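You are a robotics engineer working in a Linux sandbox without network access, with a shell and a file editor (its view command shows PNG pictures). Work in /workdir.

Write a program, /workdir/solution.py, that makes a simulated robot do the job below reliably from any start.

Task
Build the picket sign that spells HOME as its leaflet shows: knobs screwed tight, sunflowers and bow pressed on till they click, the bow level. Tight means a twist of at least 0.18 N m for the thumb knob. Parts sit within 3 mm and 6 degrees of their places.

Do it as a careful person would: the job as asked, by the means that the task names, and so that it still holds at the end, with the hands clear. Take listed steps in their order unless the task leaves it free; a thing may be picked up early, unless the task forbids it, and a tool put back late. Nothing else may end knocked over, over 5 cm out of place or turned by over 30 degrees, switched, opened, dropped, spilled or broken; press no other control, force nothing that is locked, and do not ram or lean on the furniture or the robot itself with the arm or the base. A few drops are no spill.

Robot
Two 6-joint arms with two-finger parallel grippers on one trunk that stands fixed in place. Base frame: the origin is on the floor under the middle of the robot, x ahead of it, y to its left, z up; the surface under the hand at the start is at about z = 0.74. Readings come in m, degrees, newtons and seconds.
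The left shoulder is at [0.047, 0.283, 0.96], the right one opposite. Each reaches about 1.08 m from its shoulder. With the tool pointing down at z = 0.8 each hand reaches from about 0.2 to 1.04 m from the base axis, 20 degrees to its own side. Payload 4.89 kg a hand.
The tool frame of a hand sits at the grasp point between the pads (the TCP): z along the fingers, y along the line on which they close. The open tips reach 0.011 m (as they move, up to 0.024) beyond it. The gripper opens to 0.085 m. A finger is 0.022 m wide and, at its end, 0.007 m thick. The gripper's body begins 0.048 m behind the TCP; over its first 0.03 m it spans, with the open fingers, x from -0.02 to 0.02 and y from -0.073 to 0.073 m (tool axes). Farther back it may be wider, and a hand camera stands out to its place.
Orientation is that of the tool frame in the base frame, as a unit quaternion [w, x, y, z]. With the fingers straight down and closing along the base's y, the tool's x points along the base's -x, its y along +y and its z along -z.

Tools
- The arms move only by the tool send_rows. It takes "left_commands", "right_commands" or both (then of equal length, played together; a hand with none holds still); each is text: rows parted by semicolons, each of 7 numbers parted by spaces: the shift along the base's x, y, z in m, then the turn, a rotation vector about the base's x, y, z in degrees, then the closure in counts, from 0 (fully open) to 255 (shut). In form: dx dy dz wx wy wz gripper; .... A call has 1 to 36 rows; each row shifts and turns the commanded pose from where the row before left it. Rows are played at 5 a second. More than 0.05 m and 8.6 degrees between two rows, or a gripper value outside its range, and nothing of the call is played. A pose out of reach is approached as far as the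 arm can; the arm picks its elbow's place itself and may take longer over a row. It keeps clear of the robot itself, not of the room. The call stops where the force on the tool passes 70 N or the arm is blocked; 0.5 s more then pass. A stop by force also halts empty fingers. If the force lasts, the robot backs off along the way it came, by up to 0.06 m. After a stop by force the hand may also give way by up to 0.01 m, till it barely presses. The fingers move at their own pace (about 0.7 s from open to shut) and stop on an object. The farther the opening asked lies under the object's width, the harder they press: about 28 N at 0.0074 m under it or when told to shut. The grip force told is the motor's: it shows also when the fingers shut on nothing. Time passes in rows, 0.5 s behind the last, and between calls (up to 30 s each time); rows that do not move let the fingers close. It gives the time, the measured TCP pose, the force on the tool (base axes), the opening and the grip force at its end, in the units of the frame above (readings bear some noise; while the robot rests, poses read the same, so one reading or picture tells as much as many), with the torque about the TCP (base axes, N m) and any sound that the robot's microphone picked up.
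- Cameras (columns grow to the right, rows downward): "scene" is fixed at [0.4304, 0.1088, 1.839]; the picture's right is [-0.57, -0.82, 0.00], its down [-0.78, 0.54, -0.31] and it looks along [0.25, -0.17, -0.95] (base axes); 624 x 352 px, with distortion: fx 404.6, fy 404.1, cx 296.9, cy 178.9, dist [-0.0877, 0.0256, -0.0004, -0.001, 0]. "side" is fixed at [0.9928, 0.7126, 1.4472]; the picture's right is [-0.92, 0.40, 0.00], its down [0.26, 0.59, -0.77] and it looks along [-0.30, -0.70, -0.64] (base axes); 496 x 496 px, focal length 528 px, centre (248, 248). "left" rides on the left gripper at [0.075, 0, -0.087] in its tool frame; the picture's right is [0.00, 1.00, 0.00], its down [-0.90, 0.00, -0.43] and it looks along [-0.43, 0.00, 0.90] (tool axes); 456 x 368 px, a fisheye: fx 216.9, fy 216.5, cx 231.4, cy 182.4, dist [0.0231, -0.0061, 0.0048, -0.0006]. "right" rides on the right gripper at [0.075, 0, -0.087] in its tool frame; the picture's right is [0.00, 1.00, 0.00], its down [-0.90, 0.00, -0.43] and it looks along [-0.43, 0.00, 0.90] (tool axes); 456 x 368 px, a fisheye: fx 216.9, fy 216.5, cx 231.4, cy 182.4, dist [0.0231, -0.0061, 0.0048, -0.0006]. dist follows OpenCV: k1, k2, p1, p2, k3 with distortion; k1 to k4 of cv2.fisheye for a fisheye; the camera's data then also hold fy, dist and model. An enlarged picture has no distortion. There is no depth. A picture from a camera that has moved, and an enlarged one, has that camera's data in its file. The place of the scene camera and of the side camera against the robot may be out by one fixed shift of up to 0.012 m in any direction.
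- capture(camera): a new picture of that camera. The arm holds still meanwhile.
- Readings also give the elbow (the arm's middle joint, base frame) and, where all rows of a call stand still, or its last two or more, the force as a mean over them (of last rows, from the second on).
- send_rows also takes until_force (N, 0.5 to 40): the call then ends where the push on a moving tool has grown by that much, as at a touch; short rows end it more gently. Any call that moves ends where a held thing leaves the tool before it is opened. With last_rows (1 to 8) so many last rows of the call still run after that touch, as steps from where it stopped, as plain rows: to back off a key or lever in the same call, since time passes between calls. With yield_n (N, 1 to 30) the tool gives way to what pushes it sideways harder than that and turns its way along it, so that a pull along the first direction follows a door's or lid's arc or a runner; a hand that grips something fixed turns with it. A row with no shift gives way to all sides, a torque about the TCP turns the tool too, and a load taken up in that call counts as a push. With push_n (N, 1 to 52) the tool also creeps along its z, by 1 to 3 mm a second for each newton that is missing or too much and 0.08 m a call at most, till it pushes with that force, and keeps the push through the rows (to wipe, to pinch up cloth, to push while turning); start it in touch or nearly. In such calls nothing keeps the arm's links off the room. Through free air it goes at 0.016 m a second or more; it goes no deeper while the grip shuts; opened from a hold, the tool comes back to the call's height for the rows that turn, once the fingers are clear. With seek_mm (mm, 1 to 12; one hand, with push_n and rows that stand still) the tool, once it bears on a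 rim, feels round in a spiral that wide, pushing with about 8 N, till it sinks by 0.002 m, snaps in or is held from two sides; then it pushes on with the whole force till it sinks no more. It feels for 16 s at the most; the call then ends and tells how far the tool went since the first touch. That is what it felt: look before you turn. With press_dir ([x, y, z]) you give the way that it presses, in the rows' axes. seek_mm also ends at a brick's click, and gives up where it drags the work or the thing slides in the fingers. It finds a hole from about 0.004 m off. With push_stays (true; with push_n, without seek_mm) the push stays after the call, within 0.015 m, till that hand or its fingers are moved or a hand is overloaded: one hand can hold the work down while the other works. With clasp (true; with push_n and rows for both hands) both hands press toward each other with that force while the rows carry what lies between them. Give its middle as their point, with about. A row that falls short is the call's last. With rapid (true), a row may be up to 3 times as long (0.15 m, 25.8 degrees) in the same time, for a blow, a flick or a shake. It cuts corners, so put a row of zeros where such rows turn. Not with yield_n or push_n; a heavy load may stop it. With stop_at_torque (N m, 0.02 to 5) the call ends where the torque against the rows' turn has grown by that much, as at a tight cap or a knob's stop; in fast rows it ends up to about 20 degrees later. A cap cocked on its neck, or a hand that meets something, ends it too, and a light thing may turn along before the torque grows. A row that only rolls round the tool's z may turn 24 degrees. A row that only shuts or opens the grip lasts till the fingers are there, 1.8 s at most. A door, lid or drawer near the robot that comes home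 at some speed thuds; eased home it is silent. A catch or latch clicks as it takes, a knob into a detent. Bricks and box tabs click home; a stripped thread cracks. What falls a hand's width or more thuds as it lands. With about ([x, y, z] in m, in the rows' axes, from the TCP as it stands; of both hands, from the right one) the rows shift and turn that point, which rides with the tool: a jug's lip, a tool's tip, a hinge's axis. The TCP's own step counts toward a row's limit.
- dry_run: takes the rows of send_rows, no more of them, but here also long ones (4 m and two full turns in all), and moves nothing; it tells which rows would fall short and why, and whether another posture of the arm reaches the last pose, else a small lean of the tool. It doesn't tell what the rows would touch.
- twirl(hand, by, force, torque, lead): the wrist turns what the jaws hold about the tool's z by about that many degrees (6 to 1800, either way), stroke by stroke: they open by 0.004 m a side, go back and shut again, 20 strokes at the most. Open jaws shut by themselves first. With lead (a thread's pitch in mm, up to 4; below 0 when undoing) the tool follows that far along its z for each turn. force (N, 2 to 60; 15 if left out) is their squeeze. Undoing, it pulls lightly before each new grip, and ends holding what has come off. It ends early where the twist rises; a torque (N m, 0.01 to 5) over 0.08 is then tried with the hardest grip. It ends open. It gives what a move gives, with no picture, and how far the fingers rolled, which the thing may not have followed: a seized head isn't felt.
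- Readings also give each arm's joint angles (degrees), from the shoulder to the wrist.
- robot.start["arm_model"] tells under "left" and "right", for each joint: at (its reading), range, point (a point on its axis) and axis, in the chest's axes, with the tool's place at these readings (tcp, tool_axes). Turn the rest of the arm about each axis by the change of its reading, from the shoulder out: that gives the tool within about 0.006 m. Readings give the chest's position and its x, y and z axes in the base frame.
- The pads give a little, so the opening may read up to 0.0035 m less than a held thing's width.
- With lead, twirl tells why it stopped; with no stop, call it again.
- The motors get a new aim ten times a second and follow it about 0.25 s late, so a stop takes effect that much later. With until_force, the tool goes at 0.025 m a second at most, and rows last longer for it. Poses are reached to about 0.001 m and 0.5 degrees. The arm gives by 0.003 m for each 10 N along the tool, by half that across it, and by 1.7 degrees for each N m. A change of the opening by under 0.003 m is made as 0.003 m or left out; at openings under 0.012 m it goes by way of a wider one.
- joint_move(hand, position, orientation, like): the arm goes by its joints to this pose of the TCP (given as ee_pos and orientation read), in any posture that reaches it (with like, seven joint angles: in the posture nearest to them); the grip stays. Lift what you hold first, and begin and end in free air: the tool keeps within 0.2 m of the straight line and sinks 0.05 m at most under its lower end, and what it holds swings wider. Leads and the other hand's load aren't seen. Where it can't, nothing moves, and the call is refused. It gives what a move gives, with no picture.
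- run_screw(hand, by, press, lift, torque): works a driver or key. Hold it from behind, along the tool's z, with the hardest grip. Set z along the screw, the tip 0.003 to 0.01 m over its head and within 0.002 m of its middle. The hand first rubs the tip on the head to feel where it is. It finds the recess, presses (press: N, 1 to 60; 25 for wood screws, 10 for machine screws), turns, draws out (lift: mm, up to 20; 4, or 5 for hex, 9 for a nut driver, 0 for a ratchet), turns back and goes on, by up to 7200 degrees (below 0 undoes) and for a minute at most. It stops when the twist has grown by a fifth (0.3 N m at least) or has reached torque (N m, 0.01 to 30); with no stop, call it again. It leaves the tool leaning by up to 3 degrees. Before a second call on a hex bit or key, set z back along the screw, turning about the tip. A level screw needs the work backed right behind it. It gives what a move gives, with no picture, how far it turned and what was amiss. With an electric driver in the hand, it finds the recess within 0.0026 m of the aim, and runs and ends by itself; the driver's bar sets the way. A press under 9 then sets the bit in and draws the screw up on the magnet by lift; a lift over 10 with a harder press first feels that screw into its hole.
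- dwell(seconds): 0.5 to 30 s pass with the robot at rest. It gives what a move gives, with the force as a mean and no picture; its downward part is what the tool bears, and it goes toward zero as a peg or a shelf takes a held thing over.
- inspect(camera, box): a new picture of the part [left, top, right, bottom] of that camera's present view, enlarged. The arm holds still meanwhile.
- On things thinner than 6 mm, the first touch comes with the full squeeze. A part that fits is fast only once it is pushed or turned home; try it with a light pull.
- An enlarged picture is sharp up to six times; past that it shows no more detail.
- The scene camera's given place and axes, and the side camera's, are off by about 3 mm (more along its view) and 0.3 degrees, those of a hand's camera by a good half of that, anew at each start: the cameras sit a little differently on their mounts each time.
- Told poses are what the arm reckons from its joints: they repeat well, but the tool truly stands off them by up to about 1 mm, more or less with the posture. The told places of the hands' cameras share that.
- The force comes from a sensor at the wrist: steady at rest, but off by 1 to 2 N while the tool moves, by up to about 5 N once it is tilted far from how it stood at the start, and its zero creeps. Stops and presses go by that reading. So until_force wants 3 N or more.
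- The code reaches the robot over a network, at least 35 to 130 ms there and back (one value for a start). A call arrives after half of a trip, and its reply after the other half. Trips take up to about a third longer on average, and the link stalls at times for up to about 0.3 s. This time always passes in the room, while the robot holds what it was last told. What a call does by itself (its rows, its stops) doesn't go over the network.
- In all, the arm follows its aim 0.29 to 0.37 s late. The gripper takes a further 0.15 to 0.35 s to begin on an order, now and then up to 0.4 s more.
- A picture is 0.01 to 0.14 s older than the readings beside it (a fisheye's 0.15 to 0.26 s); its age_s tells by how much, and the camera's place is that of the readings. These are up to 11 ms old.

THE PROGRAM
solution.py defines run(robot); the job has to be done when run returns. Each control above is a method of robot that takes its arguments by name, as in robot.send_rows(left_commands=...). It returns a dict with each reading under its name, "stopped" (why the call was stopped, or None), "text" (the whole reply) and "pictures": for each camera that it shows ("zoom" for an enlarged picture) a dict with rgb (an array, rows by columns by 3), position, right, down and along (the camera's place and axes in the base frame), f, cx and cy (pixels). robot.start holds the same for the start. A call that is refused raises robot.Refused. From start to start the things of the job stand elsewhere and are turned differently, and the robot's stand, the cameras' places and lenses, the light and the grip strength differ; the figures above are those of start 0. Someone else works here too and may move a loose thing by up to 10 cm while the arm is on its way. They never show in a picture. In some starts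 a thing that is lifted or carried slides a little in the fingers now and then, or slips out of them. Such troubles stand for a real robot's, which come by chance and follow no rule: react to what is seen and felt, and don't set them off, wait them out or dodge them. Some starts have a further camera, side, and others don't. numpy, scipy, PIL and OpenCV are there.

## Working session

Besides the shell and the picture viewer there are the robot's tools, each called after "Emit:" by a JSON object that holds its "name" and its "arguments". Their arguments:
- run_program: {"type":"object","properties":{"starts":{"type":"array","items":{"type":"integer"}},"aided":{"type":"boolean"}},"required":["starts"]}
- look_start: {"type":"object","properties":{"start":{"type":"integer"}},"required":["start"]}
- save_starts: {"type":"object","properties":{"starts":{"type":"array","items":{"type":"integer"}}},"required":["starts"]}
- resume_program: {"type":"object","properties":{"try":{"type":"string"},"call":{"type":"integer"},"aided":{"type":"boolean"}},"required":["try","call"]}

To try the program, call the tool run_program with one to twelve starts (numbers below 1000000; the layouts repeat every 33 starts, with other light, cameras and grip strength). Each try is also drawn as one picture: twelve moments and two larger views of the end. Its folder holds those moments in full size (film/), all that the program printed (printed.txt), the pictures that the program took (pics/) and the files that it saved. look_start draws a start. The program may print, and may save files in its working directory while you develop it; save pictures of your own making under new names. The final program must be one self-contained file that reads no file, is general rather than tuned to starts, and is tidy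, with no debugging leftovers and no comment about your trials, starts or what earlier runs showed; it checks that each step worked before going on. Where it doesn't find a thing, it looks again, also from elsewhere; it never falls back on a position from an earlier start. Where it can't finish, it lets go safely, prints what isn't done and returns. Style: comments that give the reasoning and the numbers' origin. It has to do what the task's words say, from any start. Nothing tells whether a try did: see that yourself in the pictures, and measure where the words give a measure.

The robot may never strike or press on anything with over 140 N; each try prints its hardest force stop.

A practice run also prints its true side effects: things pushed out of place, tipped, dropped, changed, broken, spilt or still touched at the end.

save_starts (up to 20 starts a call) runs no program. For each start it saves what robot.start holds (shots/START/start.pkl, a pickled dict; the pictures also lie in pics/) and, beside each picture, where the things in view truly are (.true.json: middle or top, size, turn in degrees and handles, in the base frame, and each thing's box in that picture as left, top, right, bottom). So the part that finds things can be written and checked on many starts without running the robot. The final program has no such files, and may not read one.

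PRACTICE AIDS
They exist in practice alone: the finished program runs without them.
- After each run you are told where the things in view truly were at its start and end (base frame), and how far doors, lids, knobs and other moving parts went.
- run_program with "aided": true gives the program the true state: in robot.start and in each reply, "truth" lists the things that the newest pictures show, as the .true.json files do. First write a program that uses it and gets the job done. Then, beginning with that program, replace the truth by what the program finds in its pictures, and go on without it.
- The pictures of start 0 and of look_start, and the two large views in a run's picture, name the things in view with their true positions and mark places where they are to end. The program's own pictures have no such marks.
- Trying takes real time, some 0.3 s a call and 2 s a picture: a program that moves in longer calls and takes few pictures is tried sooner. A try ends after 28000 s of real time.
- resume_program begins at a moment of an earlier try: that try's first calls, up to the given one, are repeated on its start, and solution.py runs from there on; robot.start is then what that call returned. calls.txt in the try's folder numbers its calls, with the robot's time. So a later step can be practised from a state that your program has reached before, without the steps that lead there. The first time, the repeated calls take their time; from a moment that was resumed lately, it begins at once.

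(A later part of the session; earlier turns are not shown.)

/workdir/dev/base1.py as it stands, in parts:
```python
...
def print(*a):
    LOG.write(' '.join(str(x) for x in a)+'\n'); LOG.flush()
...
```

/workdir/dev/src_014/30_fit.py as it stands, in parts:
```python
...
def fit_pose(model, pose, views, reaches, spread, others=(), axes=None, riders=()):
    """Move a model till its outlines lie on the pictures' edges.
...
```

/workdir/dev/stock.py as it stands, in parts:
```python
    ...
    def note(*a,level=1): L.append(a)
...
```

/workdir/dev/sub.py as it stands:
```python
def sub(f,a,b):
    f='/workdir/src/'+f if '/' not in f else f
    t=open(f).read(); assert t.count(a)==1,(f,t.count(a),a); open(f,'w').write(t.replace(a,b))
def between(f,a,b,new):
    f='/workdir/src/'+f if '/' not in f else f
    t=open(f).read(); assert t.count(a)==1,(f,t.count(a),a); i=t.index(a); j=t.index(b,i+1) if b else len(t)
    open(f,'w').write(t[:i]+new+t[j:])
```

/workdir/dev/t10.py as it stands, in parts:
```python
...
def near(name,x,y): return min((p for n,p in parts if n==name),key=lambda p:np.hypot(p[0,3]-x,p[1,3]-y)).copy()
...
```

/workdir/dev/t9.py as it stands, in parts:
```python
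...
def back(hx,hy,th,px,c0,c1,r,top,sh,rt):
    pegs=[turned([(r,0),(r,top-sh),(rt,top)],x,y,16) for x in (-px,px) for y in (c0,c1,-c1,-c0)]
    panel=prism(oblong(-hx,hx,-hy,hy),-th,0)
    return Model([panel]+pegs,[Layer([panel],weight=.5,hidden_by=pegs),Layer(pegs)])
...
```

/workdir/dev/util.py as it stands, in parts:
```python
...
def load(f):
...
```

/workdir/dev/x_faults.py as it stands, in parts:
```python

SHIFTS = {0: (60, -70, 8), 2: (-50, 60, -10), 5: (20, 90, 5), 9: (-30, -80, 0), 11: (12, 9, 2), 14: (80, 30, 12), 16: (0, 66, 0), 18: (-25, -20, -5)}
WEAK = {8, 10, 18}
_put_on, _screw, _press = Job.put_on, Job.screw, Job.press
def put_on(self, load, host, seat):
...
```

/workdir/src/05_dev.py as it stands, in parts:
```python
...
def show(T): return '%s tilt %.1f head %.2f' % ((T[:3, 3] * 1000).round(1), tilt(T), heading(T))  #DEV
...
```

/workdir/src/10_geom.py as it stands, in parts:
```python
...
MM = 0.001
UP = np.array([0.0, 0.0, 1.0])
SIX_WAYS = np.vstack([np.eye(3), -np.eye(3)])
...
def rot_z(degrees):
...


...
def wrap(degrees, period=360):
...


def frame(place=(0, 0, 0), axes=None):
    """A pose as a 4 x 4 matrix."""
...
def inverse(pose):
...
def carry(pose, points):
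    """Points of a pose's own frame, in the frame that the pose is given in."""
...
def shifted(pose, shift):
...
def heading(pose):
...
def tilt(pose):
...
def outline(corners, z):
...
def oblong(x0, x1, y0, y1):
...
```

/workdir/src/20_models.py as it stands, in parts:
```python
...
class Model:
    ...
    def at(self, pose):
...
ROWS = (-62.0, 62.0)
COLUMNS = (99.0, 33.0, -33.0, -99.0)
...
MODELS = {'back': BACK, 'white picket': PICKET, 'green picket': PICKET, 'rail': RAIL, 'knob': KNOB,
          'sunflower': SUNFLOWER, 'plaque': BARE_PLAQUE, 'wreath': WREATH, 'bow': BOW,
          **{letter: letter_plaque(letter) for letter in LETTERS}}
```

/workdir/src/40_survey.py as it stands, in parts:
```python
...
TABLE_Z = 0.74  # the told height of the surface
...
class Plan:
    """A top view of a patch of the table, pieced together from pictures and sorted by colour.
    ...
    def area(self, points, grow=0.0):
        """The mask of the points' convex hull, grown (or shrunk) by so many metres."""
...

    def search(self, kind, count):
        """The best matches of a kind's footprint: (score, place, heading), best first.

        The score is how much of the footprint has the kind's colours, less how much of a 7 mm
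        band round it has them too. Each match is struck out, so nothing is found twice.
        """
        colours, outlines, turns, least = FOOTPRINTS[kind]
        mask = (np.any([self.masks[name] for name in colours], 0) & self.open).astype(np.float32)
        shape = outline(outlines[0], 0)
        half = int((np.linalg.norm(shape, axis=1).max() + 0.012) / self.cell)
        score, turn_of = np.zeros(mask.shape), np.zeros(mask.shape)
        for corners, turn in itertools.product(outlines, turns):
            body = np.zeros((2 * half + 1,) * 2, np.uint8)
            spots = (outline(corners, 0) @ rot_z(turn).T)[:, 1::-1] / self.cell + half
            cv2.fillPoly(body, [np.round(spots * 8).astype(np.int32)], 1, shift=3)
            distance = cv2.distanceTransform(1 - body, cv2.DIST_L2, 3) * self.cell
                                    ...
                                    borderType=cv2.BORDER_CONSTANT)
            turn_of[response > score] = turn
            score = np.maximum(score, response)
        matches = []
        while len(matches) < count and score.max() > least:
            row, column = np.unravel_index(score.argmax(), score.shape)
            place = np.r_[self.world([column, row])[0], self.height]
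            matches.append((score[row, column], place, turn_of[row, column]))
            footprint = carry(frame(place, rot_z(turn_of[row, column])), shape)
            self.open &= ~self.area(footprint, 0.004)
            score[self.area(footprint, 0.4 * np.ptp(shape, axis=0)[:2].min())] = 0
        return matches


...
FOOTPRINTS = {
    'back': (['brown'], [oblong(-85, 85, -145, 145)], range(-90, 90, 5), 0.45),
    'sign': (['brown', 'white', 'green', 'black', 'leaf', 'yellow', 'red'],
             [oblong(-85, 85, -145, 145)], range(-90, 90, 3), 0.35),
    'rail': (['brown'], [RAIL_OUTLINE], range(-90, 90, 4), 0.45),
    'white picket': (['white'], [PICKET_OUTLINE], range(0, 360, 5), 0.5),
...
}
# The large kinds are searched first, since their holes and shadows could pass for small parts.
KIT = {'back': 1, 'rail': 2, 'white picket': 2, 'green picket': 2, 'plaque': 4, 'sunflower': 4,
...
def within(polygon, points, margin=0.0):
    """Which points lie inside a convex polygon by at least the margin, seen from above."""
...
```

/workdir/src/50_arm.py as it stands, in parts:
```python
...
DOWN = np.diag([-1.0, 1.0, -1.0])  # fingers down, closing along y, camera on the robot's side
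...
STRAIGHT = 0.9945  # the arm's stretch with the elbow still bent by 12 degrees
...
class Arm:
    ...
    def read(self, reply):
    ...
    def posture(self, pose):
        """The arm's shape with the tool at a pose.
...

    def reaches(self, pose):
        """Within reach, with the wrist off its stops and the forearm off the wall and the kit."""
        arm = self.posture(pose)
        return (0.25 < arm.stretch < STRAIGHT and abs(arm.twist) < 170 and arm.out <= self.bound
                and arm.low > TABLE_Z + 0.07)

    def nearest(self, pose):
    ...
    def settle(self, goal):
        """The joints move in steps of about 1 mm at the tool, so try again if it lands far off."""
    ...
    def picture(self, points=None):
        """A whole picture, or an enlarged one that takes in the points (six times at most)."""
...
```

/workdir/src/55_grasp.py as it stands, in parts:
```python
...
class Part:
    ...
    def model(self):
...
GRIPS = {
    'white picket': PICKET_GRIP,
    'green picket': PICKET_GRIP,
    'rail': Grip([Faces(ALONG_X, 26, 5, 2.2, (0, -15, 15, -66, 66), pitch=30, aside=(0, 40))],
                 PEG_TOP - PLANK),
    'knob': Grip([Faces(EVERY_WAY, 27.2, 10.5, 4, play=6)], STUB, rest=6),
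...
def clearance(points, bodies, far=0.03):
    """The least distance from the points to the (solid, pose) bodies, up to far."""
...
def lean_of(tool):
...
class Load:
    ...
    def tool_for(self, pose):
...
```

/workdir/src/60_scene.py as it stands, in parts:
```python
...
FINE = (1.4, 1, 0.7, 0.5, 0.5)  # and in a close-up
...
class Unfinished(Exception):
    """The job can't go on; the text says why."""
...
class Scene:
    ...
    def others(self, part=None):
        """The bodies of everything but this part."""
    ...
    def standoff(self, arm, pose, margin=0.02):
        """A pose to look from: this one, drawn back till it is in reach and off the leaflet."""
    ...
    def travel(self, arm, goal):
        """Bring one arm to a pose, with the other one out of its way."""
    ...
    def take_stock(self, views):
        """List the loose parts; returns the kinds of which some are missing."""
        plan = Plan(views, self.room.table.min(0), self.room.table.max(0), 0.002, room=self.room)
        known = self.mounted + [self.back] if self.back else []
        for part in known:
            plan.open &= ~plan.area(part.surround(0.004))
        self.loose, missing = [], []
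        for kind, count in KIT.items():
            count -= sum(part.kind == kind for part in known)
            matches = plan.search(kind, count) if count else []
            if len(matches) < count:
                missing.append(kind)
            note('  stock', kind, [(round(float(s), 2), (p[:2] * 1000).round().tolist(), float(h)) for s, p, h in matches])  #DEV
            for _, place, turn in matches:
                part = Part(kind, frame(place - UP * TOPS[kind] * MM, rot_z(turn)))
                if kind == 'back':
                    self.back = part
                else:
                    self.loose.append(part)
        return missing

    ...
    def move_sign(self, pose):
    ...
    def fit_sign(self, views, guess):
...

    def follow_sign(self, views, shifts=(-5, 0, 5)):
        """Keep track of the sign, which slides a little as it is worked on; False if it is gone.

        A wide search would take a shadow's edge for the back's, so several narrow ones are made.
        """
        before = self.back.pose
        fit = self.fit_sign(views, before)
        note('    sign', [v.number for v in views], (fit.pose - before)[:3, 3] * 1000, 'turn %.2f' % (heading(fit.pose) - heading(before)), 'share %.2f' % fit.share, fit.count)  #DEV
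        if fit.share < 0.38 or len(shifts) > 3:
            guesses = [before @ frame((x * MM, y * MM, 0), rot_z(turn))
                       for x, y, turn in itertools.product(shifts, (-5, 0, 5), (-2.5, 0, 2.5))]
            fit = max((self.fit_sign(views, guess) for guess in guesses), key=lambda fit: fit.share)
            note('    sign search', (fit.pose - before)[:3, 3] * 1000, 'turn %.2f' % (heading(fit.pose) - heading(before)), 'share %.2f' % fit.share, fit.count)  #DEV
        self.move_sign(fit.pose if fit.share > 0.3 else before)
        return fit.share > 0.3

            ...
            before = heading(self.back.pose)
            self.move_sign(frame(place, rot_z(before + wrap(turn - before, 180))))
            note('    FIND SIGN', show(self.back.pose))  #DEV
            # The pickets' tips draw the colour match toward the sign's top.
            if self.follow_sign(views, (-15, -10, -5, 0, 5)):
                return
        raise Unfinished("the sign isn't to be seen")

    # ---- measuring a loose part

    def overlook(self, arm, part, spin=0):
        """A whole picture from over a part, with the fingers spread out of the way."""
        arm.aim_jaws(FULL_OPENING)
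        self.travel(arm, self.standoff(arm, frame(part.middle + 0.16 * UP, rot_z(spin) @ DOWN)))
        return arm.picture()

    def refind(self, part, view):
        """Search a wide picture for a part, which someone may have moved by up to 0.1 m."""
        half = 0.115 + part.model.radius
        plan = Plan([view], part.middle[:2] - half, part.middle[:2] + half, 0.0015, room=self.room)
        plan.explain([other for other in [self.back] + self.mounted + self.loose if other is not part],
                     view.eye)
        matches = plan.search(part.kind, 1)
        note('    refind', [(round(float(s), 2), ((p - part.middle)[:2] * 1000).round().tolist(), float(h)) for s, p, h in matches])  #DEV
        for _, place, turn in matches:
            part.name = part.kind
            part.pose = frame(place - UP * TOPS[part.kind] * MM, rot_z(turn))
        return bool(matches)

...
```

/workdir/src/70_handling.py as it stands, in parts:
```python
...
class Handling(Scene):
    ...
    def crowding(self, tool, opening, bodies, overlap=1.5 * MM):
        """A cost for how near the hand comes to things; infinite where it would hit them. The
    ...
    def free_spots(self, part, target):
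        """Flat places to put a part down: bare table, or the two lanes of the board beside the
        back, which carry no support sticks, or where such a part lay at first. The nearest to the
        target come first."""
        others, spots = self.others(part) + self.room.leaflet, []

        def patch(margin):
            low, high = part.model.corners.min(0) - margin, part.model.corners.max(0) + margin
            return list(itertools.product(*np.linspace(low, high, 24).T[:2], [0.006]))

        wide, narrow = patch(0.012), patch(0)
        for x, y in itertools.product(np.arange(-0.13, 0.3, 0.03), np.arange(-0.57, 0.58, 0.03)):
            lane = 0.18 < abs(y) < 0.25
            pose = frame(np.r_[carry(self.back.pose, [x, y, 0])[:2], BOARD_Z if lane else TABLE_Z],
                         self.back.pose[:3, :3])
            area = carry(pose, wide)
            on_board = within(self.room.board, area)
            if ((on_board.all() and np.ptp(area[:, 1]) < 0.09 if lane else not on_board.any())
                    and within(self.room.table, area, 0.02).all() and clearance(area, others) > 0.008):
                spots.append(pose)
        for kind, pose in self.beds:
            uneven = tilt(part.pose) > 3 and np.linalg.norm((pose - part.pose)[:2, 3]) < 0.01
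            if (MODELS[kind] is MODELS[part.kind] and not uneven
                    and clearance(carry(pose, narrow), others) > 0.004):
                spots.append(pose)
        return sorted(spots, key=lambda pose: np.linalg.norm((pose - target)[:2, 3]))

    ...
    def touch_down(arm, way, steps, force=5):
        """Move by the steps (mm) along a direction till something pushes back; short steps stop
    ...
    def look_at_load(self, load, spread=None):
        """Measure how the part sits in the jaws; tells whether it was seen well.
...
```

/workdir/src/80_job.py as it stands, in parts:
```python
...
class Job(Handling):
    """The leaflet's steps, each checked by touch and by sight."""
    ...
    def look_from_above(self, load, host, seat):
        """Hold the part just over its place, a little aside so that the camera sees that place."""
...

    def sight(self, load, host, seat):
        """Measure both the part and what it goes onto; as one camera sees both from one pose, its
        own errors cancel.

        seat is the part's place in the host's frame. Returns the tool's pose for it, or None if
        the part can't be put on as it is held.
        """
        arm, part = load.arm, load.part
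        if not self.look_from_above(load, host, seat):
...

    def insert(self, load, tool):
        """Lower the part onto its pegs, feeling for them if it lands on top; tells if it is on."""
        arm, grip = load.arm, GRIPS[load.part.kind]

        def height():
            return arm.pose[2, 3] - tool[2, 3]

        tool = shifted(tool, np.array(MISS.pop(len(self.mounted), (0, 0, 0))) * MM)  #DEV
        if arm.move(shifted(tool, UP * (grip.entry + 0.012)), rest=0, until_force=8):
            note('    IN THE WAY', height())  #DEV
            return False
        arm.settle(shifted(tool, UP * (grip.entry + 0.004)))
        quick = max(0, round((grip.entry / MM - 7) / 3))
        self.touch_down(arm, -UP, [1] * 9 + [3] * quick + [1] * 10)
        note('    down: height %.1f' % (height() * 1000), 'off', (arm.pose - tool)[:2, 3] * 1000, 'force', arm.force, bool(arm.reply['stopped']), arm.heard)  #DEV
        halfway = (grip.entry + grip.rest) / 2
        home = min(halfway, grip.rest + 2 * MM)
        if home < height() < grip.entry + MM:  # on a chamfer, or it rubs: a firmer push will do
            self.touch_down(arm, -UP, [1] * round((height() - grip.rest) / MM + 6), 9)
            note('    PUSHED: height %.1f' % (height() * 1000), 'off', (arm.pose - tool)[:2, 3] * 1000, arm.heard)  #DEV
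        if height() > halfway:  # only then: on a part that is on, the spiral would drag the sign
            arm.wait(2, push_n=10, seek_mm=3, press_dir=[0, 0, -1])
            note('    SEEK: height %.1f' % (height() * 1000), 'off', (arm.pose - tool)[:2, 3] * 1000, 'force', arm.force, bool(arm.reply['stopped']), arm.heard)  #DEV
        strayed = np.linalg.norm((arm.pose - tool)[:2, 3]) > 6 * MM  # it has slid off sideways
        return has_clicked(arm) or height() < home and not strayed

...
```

```bash
cd /workdir && grep -E "^STEP|TEST|FIND|sign search|AGAIN|LEVEL|NOT|[A-Z]{5,}" runs/022_start35/log.txt | cut -c1-150 | head -70; echo; grep -E -A6 "TEST" runs/022_start36/log.txt | cut -c1-150 | grep -vE "in hand|host|down"
```

```text
STEP 0 white picket (0, 99.0, 0) t 85.9
    TEST SHIFT 60 -70 8 true [737.1 -64.8 763. ] tilt 0.1 head 0.18
    sign search [-4.9  -5.05 -0.  ] turn -3.48 share 0.08 150
    FIND SIGN [735.3 -66.6 763. ] tilt 0.0 head 0.00
    sign search [1.55 1.5  0.04] turn 0.13 share 0.44 609
STEP 1 green picket (0, 33.0, 0) t 151.4
STEP 2 white picket (0, -33.0, 0) t 199.2
    TEST SHIFT -50 60 -10 true [736.8 -63.8 763. ] tilt 0.0 head 0.01
    sign search [-3.1   8.11  0.01] turn -5.70 share 0.07 205
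    FIND SIGN [732.8 -65.8 763. ] tilt 0.0 head 3.00
    sign search [3.88 1.95 0.08] turn -3.11 share 0.34 908
STEP 3 green picket (0, -99.0, 0) t 281.0
  plan RESTAGE right (180, 52, 0, [0.0, -0.0, 0.0]) pitch -10 open 68 cost 3.2 goal [ 684. -364.  757.] tilt 0.0 head 180.00
    SET ASIDE
  plan RESTAGE right (180, 52, -20, [0.0, -0.0, 0.0]) pitch -10 open 68 cost 3.9 goal [ 684. -364.  757.] tilt 0.0 head 180.00
STEP 4 rail (62.0, 0, 9.0) t 439.8
STEP 5 rail (-62.0, 0, 9.0) t 501.4
    TEST SHIFT 20 90 5 true [737.2 -64.1 763. ] tilt 0.0 head -0.02
    sign search [-8.04  0.24 -0.02] turn -1.87 share 0.06 360
    FIND SIGN [725.3 -64.1 763. ] tilt 0.0 head -0.00
    sign search [11.53 -0.09  0.08] turn -0.09 share 0.47 1613
STEP 6 knob (62.0, 99.0, 18.0) t 602.5
STEP 7 knob (-62.0, 99.0, 18.0) t 819.6
STEP 8 knob (62.0, -99.0, 18.0) t 1033.3
    AGAIN
STEP 9 knob (-62.0, -99.0, 18.0) t 1270.9
    TEST SHIFT -30 -80 0 true [736.  -62.5 763. ] tilt 0.0 head 0.12
    sign search [ 4.85 -4.77  0.  ] turn 0.13 share 0.16 353
    FIND SIGN [724.2 -64.5 763. ] tilt 0.0 head 0.00
    sign search [10.43  2.12  0.16] turn 0.92 share 0.35 1604
STEP 10 sunflower (62.0, 33.0, 18.0) t 1529.4
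    PUSHED: height 1.2 off [-0.59 -0.04] snap
STEP 11 sunflower (-62.0, 33.0, 18.0) t 1577.5
    TEST SHIFT 12 9 2 true [736.3 -62.3 763. ] tilt 0.0 head 0.04
    sign search [-11.07  -8.96   0.05] turn -1.93 share 0.43 389
    PUSHED: height 1.2 off [-0.72  0.22] snap
STEP 12 sunflower (62.0, -33.0, 18.0) t 1630.1
STEP 13 sunflower (-62.0, -33.0, 18.0) t 1683.3
STEP 14 H (0, 99.0, 9.0) t 1734.7
    TEST SHIFT 80 30 12 true [736.2 -62.2 763. ] tilt 0.0 head -0.20
    sign search [ 5.96  1.98 -0.02] turn -1.12 share 0.10 385
    FIND SIGN [724.3 -64.4 763. ] tilt 0.0 head -0.00
    sign search [11.6   1.71  0.16] turn 0.20 share 0.52 1371
STEP 15 wreath (0, 33.0, 9.0) t 1830.5
STEP 16 M (0, -33.0, 9.0) t 1879.8
    TEST SHIFT 0 66 0 true [736.2 -62.3 763. ] tilt 0.0 head 0.05
    host 265 [-0.77  0.35  0.  ] share 0.23 171 UNSEEN
    host 268 [-0.6   0.38  0.  ] share 0.20 169 UNSEEN
    host 271 [-0.43  0.5   0.  ] share 0.21 167 UNSEEN
    SET ASIDE
    host 281 [-0.56  0.86 -0.  ] share 0.16 164 UNSEEN
    host 284 [0.5  0.64 0.  ] share 0.12 161 UNSEEN
    host 287 [0.55 0.77 0.  ] share 0.13 159 UNSEEN
    SET ASIDE
    host 297 [0.38 0.78 0.  ] share 0.14 161 UNSEEN
    host 300 [0.3  0.71 0.  ] share 0.14 160 UNSEEN
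    host 303 [0.37 0.77 0.  ] share 0.16 163 UNSEEN
    SET ASIDE
    host 313 [0.22 0.87 0.  ] share 0.13 161 UNSEEN
    host 316 [0.36 0.76 0.  ] share 0.14 161 UNSEEN
    host 319 [0.34 0.68 0.  ] share 0.12 160 UNSEEN
    SET ASIDE
    host 329 [-0.51  0.08 -0.  ] share 0.10 164 UNSEEN
    sign search [-3.93 -0.42  0.07] turn 0.48 share 0.44 391
    host 332 [-0.64  0.14 -0.  ] share 0.11 162 UNSEEN
    host 335 [-0.4  -0.92  0.  ] share 0.11 167 UNSEEN
    SET ASIDE
    sign search [-3.54 -0.12  0.05] turn 0.59 share 0.45 387
    host 345 [ 0.13 -0.96  0.  ] share 0.14 166 UNSEEN
    sign search [-4.59 -0.12  0.07] turn 0.99 share 0.44 393

    TEST SHIFT 60 -70 8 true [687.1 -14.8 763. ] tilt 0.1 head 0.14
    sign [24] [ 0.47  1.35 -0.  ] turn 1.15 share 0.04 161
    sign search [-0.26 -6.18 -0.  ] turn -3.43 share 0.05 155
    FIND SIGN [685.2 -16.7 763. ] tilt 0.0 head 0.00
    sign [25, 26, 27] [1.73 1.23 0.02] turn 0.16 share 0.42 647
    sign search [1.73 1.37 0.03] turn 0.21 share 0.43 647
    sign [28] [0.36 0.61 0.05] turn -0.04 share 0.67 164
--
    TEST SHIFT -50 60 -10 true [687.3 -14.9 763. ] tilt 0.0 head 0.21
    sign [52] [ 2.61  1.65 -0.  ] turn 0.80 share 0.06 193
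    sign search [-0.17  1.98  0.  ] turn 1.19 share 0.08 208
    FIND SIGN [681.1 -15.1 763. ] tilt 0.0 head 3.00
    sign [53, 54, 55] [5.75 0.25 0.05] turn -2.94 share 0.39 964
    sign search [5.64 0.26 0.07] turn -2.96 share 0.40 938
    sign [56] [ 0.46  0.01 -0.04] turn -0.01 share 0.81 213
--
    TEST SHIFT 20 90 5 true [687.2 -14.8 763. ] tilt 0.0 head 0.06
    sign [92] [ 0.42 -0.74  0.  ] turn -0.25 share 0.04 384
    sign search [-5.22  8.09 -0.04] turn 1.08 share 0.07 405
    FIND SIGN [677.1 -14.7 763. ] tilt 0.0 head 0.00
    sign [93, 94, 95] [-2.52 -0.61 -0.02] turn 0.30 share 0.22 1437
    sign search [10.34 -0.52  0.14] turn 0.27 share 0.49 1555
    sign [96] [-0.15  0.51  0.09] turn -0.23 share 0.77 426
--
    TEST SHIFT -30 -80 0 true [686.2 -13.7 763. ] tilt 0.0 head 0.07
    sign [147] [-1.09  1.79  0.  ] turn 0.12 share 0.14 348
    sign search [ 3.5  -5.24  0.02] turn 0.31 share 0.15 352
    FIND SIGN [720.3 -15.7 763. ] tilt 0.0 head -0.00
    sign [148, 149, 150] [1.8  2.   0.14] turn -0.08 share 0.15 1450
    sign search [-6.81  2.15  0.19] turn 0.17 share 0.21 1465
    SET ASIDE
```

```bash
cd /workdir && awk '/^STEP 3/{p=1} /^STEP 4/{p=0} p{print}' runs/022_start35/log.txt | cut -c1-200 | grep -vE "stock|shows|flat"; grep -B5 -A7 AGAIN runs/022_start35/log.txt | cut -c1-200; for k in 0 1 2 3 4 5 6 7 8 9 10 11 12 13 14 15 16 17 18; do echo -n "$k: "; for d in runs/01[579]_* runs/02[01]_*; do awk -v k=$k '/^STEP/{s=$2} /    host/&&s==k{for(i=1;i<=NF;i++) if($i=="share") print $(i+1)}' $d/log.txt; done | sort -n | head -4 | tr '\n' ' '; done; echo; grep -h "^    sign \[" runs/01[579]_*/log.txt runs/02[01]_*/log.txt | awk '{for(i=1;i<=NF;i++) if($i=="share") print $(i+1)}' | sort -n | head -20 | tr '\n' ' '
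```

```text
STEP 3 green picket (0, -99.0, 0) t 281.0
    refind [(0.89, [6.0, -6.0], 160.0)]
  located green picket [ 711.1 -501.7  749.7] tilt 8.3 head 162.01 share 0.71 views 62 
  plan RESTAGE right (180, 52, 0, [0.0, -0.0, 0.0]) pitch -10 open 68 cost 3.2 goal [ 684. -364.  757.] tilt 0.0 head 180.00
    refit [ 711.  -501.7  749.7] tilt 8.3 head 162.02
    refit [ 711.  -501.8  749.8] tilt 8.3 head 162.01
    gripped 0.0521 hold [ 1.  -0.5 25. ] tilt 170.3 head -0.42
    in hand 67 shift [ 0.15 -0.14 -0.23] turn [-0.05  0.05 -0.17] share 0.91 w 0.0521
    in hand 68 shift [ 0.06  0.03 -0.1 ] turn [-0.06 -0.   -0.  ] share 0.91 w 0.0521
    refind [(0.97, [12.0, 0.0], 180.0)]
  located green picket [ 684.6 -364.4  756.8] tilt 0.0 head -179.77 share 0.72 views 69 
  plan direct right (180, 52, 0, [-0.0, 0.0, 0.0]) pitch 0 open 68 cost 2.7 goal [ 737.  -162.9  763. ] tilt 0.0 head -0.11
    refit [ 684.6 -364.4  756.8] tilt 0.1 head -179.79
    refit [ 684.6 -364.4  756.9] tilt 0.1 head -179.79
    gripped 0.0521 hold [-0.  -0.2 22.7] tilt 180.0 head 0.25
    in hand 74 shift [-0.01 -0.12 -0.06] turn [-0.07 -0.   -0.  ] share 0.92 w 0.0521
    sign [75] [-0.13 -0.16  0.14] turn -0.00 share 0.67 440
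    in hand 76 shift [ 0.11 -0.06 -0.15] turn [-0.02 -0.03  0.  ] share 0.90 w 0.0521
    host 77 [ 0.22 -0.27  0.  ] share 0.70 98 
    BAD HOLD [ 0.1 -0.2 22.5] tilt 179.9 head 0.25 False 2.0346544021340462
    SET ASIDE
    in hand 78 shift [-0.03  0.01 -0.01] turn [ 0.02 -0.01  0.03] share 0.86 w 0.0521
    refind [(0.92, [9.0, -4.0], 165.0)]
  located green picket [ 709.7 -499.9  750.1] tilt 9.6 head 165.04 share 0.73 views 79 
  plan RESTAGE right (180, 52, -20, [0.0, -0.0, 0.0]) pitch -10 open 68 cost 3.9 goal [ 684. -364.  757.] tilt 0.0 head 180.00
    refit [ 709.8 -500.1  749.9] tilt 9.7 head 165.09
    refit [ 709.8 -500.1  750.1] tilt 9.8 head 165.11
    gripped 0.0521 hold [-18.5  -0.1  27.9] tilt 170.0 head 0.06
    in hand 84 shift [ 0.05 -0.2  -0.27] turn [-0.06 -0.07  0.02] share 0.91 w 0.0521
    in hand 85 shift [ 0.02  0.03 -0.1 ] turn [-0.02 -0.03 -0.03] share 0.89 w 0.0521
    refind [(0.97, [12.0, 0.0], 180.0)]
  located green picket [ 683.9 -363.8  757.2] tilt 0.0 head 179.78 share 0.70 views 86 
  plan direct right (180, 52, 0, [-0.0, -0.0, 0.0]) pitch 0 open 68 cost 2.7 goal [ 736.9 -163.   763. ] tilt 0.0 head -0.11
    refit [ 683.9 -363.9  757.2] tilt 0.1 head 179.80
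    refit [ 683.8 -363.9  757.1] tilt 0.2 head 179.81
    gripped 0.0521 hold [-0.2 -0.  22.7] tilt 179.7 head -0.04
    in hand 91 shift [ 0.16 -0.16  0.1 ] turn [-0.04  0.03  0.07] share 0.92 w 0.0521
    sign [92] [-0.    0.64  0.24] turn -0.02 share 0.65 436
    in hand 93 shift [ 0.09 -0.04 -0.05] turn [0.03 0.01 0.01] share 0.90 w 0.0521
    host 94 [ 0.13 -0.57  0.  ] share 0.73 96 
    down: height 0.1 off [0.14 0.03] force [0.  0.  1.3] True 
    sign [95] [-0.14 -0.47  0.15] turn 0.01 share 0.62 442
    check 96 [ 0.31 -0.4 ] turn -0.02 shares [0.82]
checkpoint 04 call 285
    in hand 157 shift [ 0.04 -0.11  0.05] turn [-0.04 -0.22 -0.03] share 0.99 w 0.0264
    host 158 [-0.12 -0.47  0.  ] share 0.81 52 
    down: height 5.9 off [-0.1  -0.38] force [ 0.7 -0.3  0.4] True 
    sign [159] [-0.07  0.03  0.22] turn -0.05 share 0.76 747
    check 160 [-2.07 -1.45] turn -0.72 shares [0.46 0.79 0.75]
    AGAIN
    twirl: sunk 2.5 force [ 0.19 -0.79  1.14] {'fingers rolled': 980.0, 'strokes': 6}
    twirl: sunk 5.9 force [ 0.23 -0.27  0.19] {'stopped': 'the twist at the wrist rose to the torque asked for', 'fingers rolled': 587.0, 'strokes': 6}
    sign [162] [-0.83  0.61  0.5 ] turn -0.02 share 0.64 872
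    check 163 [ 0.13 -0.7 ] turn -0.38 shares [0.82 0.54 0.32]
checkpoint 09 call 521
STEP 9 knob (-62.0, -99.0, 18.0) t 1270.9
    refind [(0.93, [0.0, -1.0], 0.0)]
0: 0.74 0.76 0.77 0.78 1: 0.52 0.54 0.55 0.55 2: 0.59 0.67 0.68 0.69 3: 0.69 0.70 0.70 0.72 4: 0.68 0.69 0.71 0.72 5: 0.62 0.64 0.69 0.69 6: 0.66 0.66 0.67 0.68 7: 0.65 0.67 0.67 0.69 8: 0.64 0.65 0.66 0.67 9: 0.64 0.69 0.70 0.70 10: 0.75 0.78 0.81 0.82 11: 0.76 0.80 0.80 0.81 12: 0.83 0.84 0.84 0.85 13: 0.79 0.84 0.84 0.84 14: 0.69 0.70 0.72 0.73 15: 0.70 0.72 0.74 0.76 16: 0.67 0.69 0.70 0.70 17: 0.73 0.74 0.75 0.75 18: 0.65 0.69 0.71 0.74 
0.09 0.36 0.38 0.38 0.39 0.41 0.41 0.42 0.42 0.42 0.42 0.43 0.43 0.44 0.44 0.44 0.44 0.45 0.45 0.46 
```

```bash
cd /workdir && grep -E -B4 -A8 "^    sign \[.*share 0.09" runs/01[579]_*/log.txt runs/02[01]_*/log.txt | cut -c1-190; python3 -c "
import pickle; s=pickle.load(open('shots/0/start.pkl','rb')); print(s['arm_model']['left']['range'], s['arm_model']['right']['range'])"
```

```text
runs/015_start8/log.txt-    SEEK: height 5.0 off [-10.47   2.19] force [1.3  0.27 7.73] False 
runs/015_start8/log.txt-    twirl: sunk 2.3 force [ 1.59  0.08 -0.42] {'fingers rolled': 1010.0, 'strokes': 7}
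runs/015_start8/log.txt-    twirl: sunk 3.7 force [1.72 0.13 0.63] {'fingers rolled': 900.0, 'strokes': 6}
runs/015_start8/log.txt-    twirl: sunk 3.7 force [ 1.27 -0.19  0.38] {'stopped': 'the twist at the wrist rose to the torque asked for', 'fingers rolled': 256.0, 'strokes': 4}
runs/015_start8/log.txt:    sign [118] [ 1.09  1.04 -0.01] turn -0.47 share 0.09 570
runs/015_start8/log.txt-    sign search [-6.41  5.23  0.07] turn 2.40 share 0.67 628
runs/015_start8/log.txt-    check 119 [-0.52  0.89] turn -2.09 shares [0.76 0.51 0.41]
runs/015_start8/log.txt-checkpoint 08 call 378
runs/015_start8/log.txt-STEP 8 knob (62.0, -99.0, 18.0) t 867.9
runs/015_start8/log.txt-    refind [(0.83, [3.0, 0.0], 0.0)]
runs/015_start8/log.txt-      flat 0.81 [ 698.1 -307.2  749.3] tilt 0.0 head -2.93 free 0.82 [ 698.1 -307.4  749.4] tilt 1.6 head -3.53
runs/015_start8/log.txt-      shows 122 covered 0.98 share 0.77
runs/015_start8/log.txt-      shows 123 covered 0.99 share 0.92
[[-170.0, 170.0], [-95.0, 112.0], [0.0, 0.0], [2.0, 164.0], [-66.0, 273.0], [-170.0, 170.0], [-175.0, 175.0]] [[-170.0, 170.0], [-95.0, 112.0], [0.0, 0.0], [2.0, 164.0], [-66.0, 273.0], [-170.0, 170.0], [-175.0, 175.0]]
```

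```bash
cd /workdir && cat > /tmp/e1.py <<'EOF'
exec(open('/workdir/dev/sub.py').read())
F='40_survey.py'; A='50_arm.py'; G='55_grasp.py'; H='70_handling.py'; J='80_job.py'; S='60_scene.py'
sub(A,'''    def reaches(self, pose):
        """Within reach, with the wrist off its stops and the forearm off the wall and the kit."""
        arm = self.posture(pose)
        return (0.25 < arm.stretch < STRAIGHT and abs(arm.twist) < 170 and arm.out <= self.bound
                and arm.low > TABLE_Z + 0.07)
''','''    def reaches(self, pose, planning=True):
        """Within reach, with the wrist off its stops at 175 degrees and the forearm off the wall
        and the kit. A plan leaves a little to spare for the corrections that follow."""
        arm, used = self.posture(pose), not planning
        return (0.25 < arm.stretch < STRAIGHT + 0.004 * used and abs(arm.twist) < 168 + 6 * used
                and arm.out <= self.bound + 0.003 * used and arm.low > TABLE_Z + 0.07 - 0.01 * used)
''')
sub(F,'''    def search(self, kind, count):
        """The best matches of a kind's footprint: (score, place, heading), best first.

        The score is how much of the footprint has the kind's colours, less how much of a 7 mm
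        band round it has them too. Each match is struck out, so nothing is found twice.
        """
        colours, outlines, turns, least = FOOTPRINTS[kind]
''','''    def search(self, footprint, count):
        """The best matches of a footprint: (score, place, heading), best first.

        The score is how much of the footprint has its colours, less how much of a 7 mm band round
        it has them too. Each match is struck out, so nothing is found twice.
        """
        colours, outlines, turns, least = footprint
''')
sub(F,'''            footprint = carry(frame(place, rot_z(turn_of[row, column])), shape)
            self.open &= ~self.area(footprint, 0.004)
            score[self.area(footprint, 0.4 * np.ptp(shape, axis=0)[:2].min())] = 0''','''            taken = carry(frame(place, rot_z(turn_of[row, column])), shape)
            self.open &= ~self.area(taken, 0.004)
            score[self.area(taken, 0.4 * np.ptp(shape, axis=0)[:2].min())] = 0''')
sub(F,'''    'sign': (['brown', 'white', 'green', 'black', 'leaf', 'yellow', 'red'],
             [oblong(-85, 85, -145, 145)], range(-90, 90, 3), 0.35),
''','')
sub(F,"# The large kinds are searched","SIGN_COLOURS = ['brown', 'white', 'green', 'black', 'leaf', 'yellow', 'red']\n# The large kinds are searched")
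sub(S,"plan.search(kind, count) if count","plan.search(FOOTPRINTS[kind], count) if count")
sub(S,"plan.search(part.kind, 1)","plan.search(FOOTPRINTS[part.kind], 1)")
between(S,"    def follow_sign(","    # ---- measuring a loose part",'''    def search_sign(self, views, near):
        """The best fit round some poses. A wide search would take a shadow's edge for the back's,
        so several narrow ones are made."""
        steps = itertools.product((-5, 0, 5), (-5, 0, 5), (-2.5, 0, 2.5))
        fit = max((self.fit_sign(views, pose @ frame((x * MM, y * MM, 0), rot_z(turn)))
                   for (x, y, turn), pose in itertools.product(steps, near)),
                  key=lambda fit: fit.share)
        note('    sign search', (fit.pose - near[0])[:3, 3] * 1000, 'turn %.2f' % (heading(fit.pose) - heading(near[0])), 'share %.2f' % fit.share, fit.count)  #DEV
        return fit

    def follow_sign(self, views):
        """Keep track of the sign, which slides a little as it is worked on; False if it is gone."""
        before = self.back.pose
        fit = self.fit_sign(views, before)
        note('    sign', [v.number for v in views], (fit.pose - before)[:3, 3] * 1000, 'turn %.2f' % (heading(fit.pose) - heading(before)), 'share %.2f' % fit.share, fit.count)  #DEV
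        if fit.share < 0.38:
            fit = self.search_sign(views, [before])
        self.move_sign(fit.pose if fit.share > 0.3 else before)
        return fit.share > 0.3

    def find_sign(self, arm):
        """Search for the sign from three sides, as someone may have moved it by up to 0.1 m."""
        views, before = [], self.back.pose
        for offset in ([0, 0.12, 0.22], [0.1, 0, 0.22], [0, -0.12, 0.22]):
            self.travel(arm, self.standoff(arm, frame(before[:3, 3] + offset, DOWN)))
            views.append(arm.picture())
        plan = Plan(views, before[:2, 3] - 0.28, before[:2, 3] + 0.28, 0.002, room=self.room)
        for part in self.loose:
            if not (arm.load and arm.load.part is part):
                plan.open &= ~plan.area(part.corners, 0.003)
        corners = np.vstack([part.corners for part in [self.back] + self.mounted])
        corners = carry(inverse(before), corners)[:, :2] / MM
        footprint = (SIGN_COLOURS, [corners[ConvexHull(corners).vertices]],
                     heading(before) + np.arange(-90, 90, 2), 0.3)
        found = [frame(place, rot_z(turn)) for _, place, turn in plan.search(footprint, 1)]
        note('    FIND SIGN', [show(pose) for pose in found])  #DEV
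        fit = self.search_sign(views, found + [before])
        self.move_sign(fit.pose if fit.share > 0.2 else before)
        if fit.share <= 0.2:
            raise Unfinished("the sign isn't to be seen")

''')
between(J,"    def sight(","    def insert(",'''    def look_at_host(self, load, host, seat):
        """The pose of what a part goes onto, from a close-up; None if it isn't where expected."""
        arm, part, place = load.arm, load.part, host.pose @ seat
        foot = place[:3, 3]
        if host is self.back:  # of the pegs that the part takes, the one nearest to the camera
            pegs = outline(list(itertools.product(ROWS, COLUMNS)), seat[2, 3] / MM + 3)
            foot = min((foot for foot in carry(host.pose, pegs)
                        if clearance(foot[None], part.model.at(place)) < 0),
                       key=lambda foot: np.linalg.norm(foot - (arm.pose @ arm.mount)[:3, 3]))
        close = arm.picture(foot + UP * GRIPS[part.kind].entry + 0.014 * SIX_WAYS)
        fit = fit_pose(host.model, host.pose, [close], FINE, (1, 1, 0.05, 0.01, 0.01, 0.01),
                       self.others(host))
        note('    host', close.number, (fit.pose - host.pose)[:3, 3] * 1000, 'share %.2f' % fit.share, fit.count, 'UNSEEN' * (fit.share < 0.38))  #DEV
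        return fit.pose if fit.share > 0.38 else None

    def sight(self, load, host, seat):
        """Measure both the part and what it goes onto; as one camera sees both from one pose, its
        own errors cancel.

        seat is the part's place in the host's frame. Returns the tool's pose for it, or None if
        the part can't be put on as it is held.
        """
        arm, part = load.arm, load.part
        for searched in (False, True):
            there = self.look_from_above(load, host, seat)
            if not self.look_at_load(load):
                return None
            pose = self.look_at_host(load, host, seat) if there or searched else None
            if pose is None and not searched:
                self.find_sign(arm)
            else:
                break
        tool = load.tool_for((host.pose if pose is None else pose) @ seat)
        # A knob is turned about the tool's axis, so it has to lie on that axis.
        askew = part.kind == 'knob' and (lean_of(tool) > 3 or np.hypot(*load.hold[:2, 3]) > 2 * MM)
        crowded = self.crowding(tool, load.width, self.others(part), overlap=3 * MM) == np.inf
        if askew or crowded or not arm.reaches(tool, planning=False):
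            note('    BAD HOLD', show(load.hold), arm.reaches(tool), self.crowding(tool, load.width, self.others(part)))  #DEV
            return None
        return tool

''')
sub(H,'''            uneven = tilt(part.pose) > 3 and np.linalg.norm((pose - part.pose)[:2, 3]) < 0.01
            if (MODELS[kind] is MODELS[part.kind] and not uneven
                    and clearance(carry(pose, narrow), others) > 0.004):
                spots.append(pose)
''','''            area = carry(pose, narrow)
            # Pickets and rails rest on sticks, and evenly only if they lie square to the board.
            square = abs(wrap(heading(pose) - heading(self.back.pose), 180)) < 6
            if (MODELS[kind] is MODELS[part.kind] and (square or part.model.radius < 0.05)
                    and within(self.room.board, area, -0.003).all()
                    and clearance(area, others) > 0.004):
                spots.append(pose)
''')
sub(H,'''        """Flat places to put a part down: bare table, or the two lanes of the board beside the
        back, which carry no support sticks, or where such a part lay at first. The nearest to the
        target come first."""''','''        """Flat places to put a part down: bare table, the two lanes of the board beside the back,
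        which carry no support sticks, or where such a part lay at first. The nearest to the target
        come first."""''')
sub('/workdir/dev/x_faults.py',"WEAK = {8, 10, 18}","WEAK = {10, 18}")
sub('/workdir/dev/x_faults.py',"Job.put_on,","""_insert = Job.insert
def insert(self, load, tool):
    if len(self.mounted) in WEAK:
        g = GRIPS[load.part.kind]; load.arm.settle(shifted(tool, UP * (g.entry + 0.004))); self.touch_down(load.arm, -UP, [1] * round((g.entry / MM) + 1), 3); return True
    return _insert(self, load, tool)
Job.insert = insert
Job.put_on,""")
EOF
python3 /tmp/e1.py; python3 build.py dev/x_faults.py; python3 dev/undef.py
```

```text
2286 lines
attr? bearing
attr? out
attr? stretch
attr? twist
unused __getattr__
unused osTraceback (most recent call last):
  File "/tmp/e1.py", line 143, in <module>
    sub('/workdir/dev/x_faults.py',"Job.put_on,","""_insert = Job.insert
    ~~~^^^^^^^^^^^^^^^^^^^^^^^^^^^^^^^^^^^^^^^^^^^^^^^^^^^^^^^^^^^^^^^^^
    def insert(self, load, tool):
    ^^^^^^^^^^^^^^^^^^^^^^^^^^^^^
    ...<3 lines>...
    Job.insert = insert
    ^^^^^^^^^^^^^^^^^^^
    Job.put_on,""")
    ^^^^^^^^^^^^^^^
  File "<string>", line 3, in sub
AssertionError: ('/workdir/dev/x_faults.py', 2, 'Job.put_on,')
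```

Emit:
{"name": "run_program", "arguments": {"starts": [35,36]}}

```text
start 35: the program ran to its end; ended at 771 s after 613 calls; force stops 0; side effects: none; picture: runs/023_start35/film.png
truly, at the start (base frame, m): sign back middle [0.75, -0.065, 0.769], turned -90.0 degrees; white picket middle [0.696, 0.32, 0.765], turned -90.0 degrees; green picket middle [0.696, 0.235, 0.765], turned -90.0 degrees; white picket middle [0.697, -0.365, 0.765], turned -90.0 degrees; green picket middle [0.7, -0.499, 0.759], turned 72.0 degrees; cross rail middle [0.597, -0.065, 0.761], turned -90.0 degrees; cross rail middle [0.9, -0.065, 0.761], turned -90.0 degrees; letter h plaque middle [0.908, 0.228, 0.757], turned -88.0 degrees; wreath plaque middle [0.87, 0.32, 0.765], turned -90.0 degrees; letter m plaque middle [0.933, -0.271, 0.755], turned 177.0 degrees; letter e plaque middle [0.967, -0.376, 0.748], turned 178.0 degrees; thumb knob middle [0.607, 0.126, 0.758], turned -102.0 degrees; sunflower button middle [0.74, 0.145, 0.759], turned -90.0 degrees; thumb knob middle [0.574, 0.173, 0.758], turned -88.0 degrees; sunflower button middle [0.658, 0.141, 0.759], turned 83.0 degrees; thumb knob middle [0.597, -0.26, 0.758], turned -67.0 degrees
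truly, at the end (base frame, m): sign back middle [0.75, -0.065, 0.769], turned -90.0 degrees; white picket middle [0.749, 0.034, 0.771], turned -90.0 degrees; green picket middle [0.748, -0.032, 0.771], turned -90.0 degrees; white picket middle [0.749, -0.098, 0.771], turned -90.0 degrees; green picket middle [0.671, -0.366, 0.765], turned 90.0 degrees; cross rail middle [0.597, -0.065, 0.761], turned -90.0 degrees; cross rail middle [0.9, -0.065, 0.761], turned -90.0 degrees; letter h plaque middle [0.908, 0.228, 0.757], turned -88.0 degrees; wreath plaque middle [0.87, 0.32, 0.765], turned -90.0 degrees; letter m plaque middle [0.933, -0.271, 0.755], turned 177.0 degrees; letter e plaque middle [0.967, -0.376, 0.748], turned 178.0 degrees; thumb knob middle [0.607, 0.126, 0.758], turned -102.0 degrees; sunflower button middle [0.74, 0.145, 0.759], turned -90.0 degrees; thumb knob middle [0.574, 0.173, 0.758], turned -88.0 degrees; sunflower button middle [0.658, 0.141, 0.759], turned 83.0 degrees; thumb knob middle [0.597, -0.26, 0.758], turned -67.0 degrees
Stopped: the green picket didn't go on
Not mounted: green picket, rail, rail, knob, knob, knob, knob, sunflower, sunflower, sunflower, sunflower, H, wreath, M, E, bow

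start 36: the program ran to its end; ended at 2158 s after 938 calls; force stops 0; side effects: none; picture: runs/023_start36/film.png
truly, at the start (base frame, m): sign back middle [0.7, -0.015, 0.769], turned -90.0 degrees; white picket middle [0.646, 0.37, 0.765], turned -90.0 degrees; green picket middle [0.646, 0.285, 0.765], turned -90.0 degrees; white picket middle [0.647, -0.315, 0.765], turned -90.0 degrees; green picket middle [0.769, -0.443, 0.757], turned -59.0 degrees; cross rail middle [0.547, -0.015, 0.761], turned -90.0 degrees; cross rail middle [0.85, -0.015, 0.761], turned -90.0 degrees; letter h plaque middle [0.82, 0.285, 0.757], turned -90.0 degrees; wreath plaque middle [0.799, 0.382, 0.765], turned 13.0 degrees; letter m plaque middle [0.957, -0.291, 0.748], turned -67.0 degrees; letter e plaque middle [0.841, -0.29, 0.757], turned -126.0 degrees; thumb knob middle [0.626, 0.164, 0.758], turned 75.0 degrees; sunflower button middle [0.69, 0.195, 0.759], turned -90.0 degrees; thumb knob middle [0.516, 0.213, 0.758], turned 157.0 degrees; sunflower button middle [0.747, 0.219, 0.759], turned -38.0 degrees; thumb knob middle [0.528, -0.217, 0.758], turned -104.0 degrees
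truly, at the end (base frame, m): sign back middle [0.699, -0.013, 0.769], turned -90.0 degrees; white picket middle [0.697, 0.086, 0.771], turned -90.0 degrees; green picket middle [0.697, 0.02, 0.771], turned -90.0 degrees; white picket middle [0.697, -0.046, 0.771], turned -90.0 degrees; green picket middle [0.696, -0.112, 0.771], turned -90.0 degrees; cross rail middle [0.623, -0.013, 0.776], turned -90.0 degrees; cross rail middle [0.747, -0.013, 0.776], turned -90.0 degrees; letter h plaque middle [0.685, 0.086, 0.78], turned -90.0 degrees; wreath plaque middle [0.686, 0.02, 0.788], turned -93.0 degrees; letter m plaque middle [0.685, -0.046, 0.78], turned -90.0 degrees; letter e plaque middle [0.685, -0.113, 0.78], turned -89.0 degrees; thumb knob middle [0.747, 0.086, 0.79], turned 60.0 degrees; sunflower button middle [0.747, 0.02, 0.792], turned -89.0 degrees; thumb knob middle [0.623, 0.086, 0.79], turned 133.0 degrees; sunflower button middle [0.623, 0.02, 0.792], turned -39.0 degrees; thumb knob middle [0.748, -0.112, 0.79], turned -128.0 degrees
The sign is finished.
```

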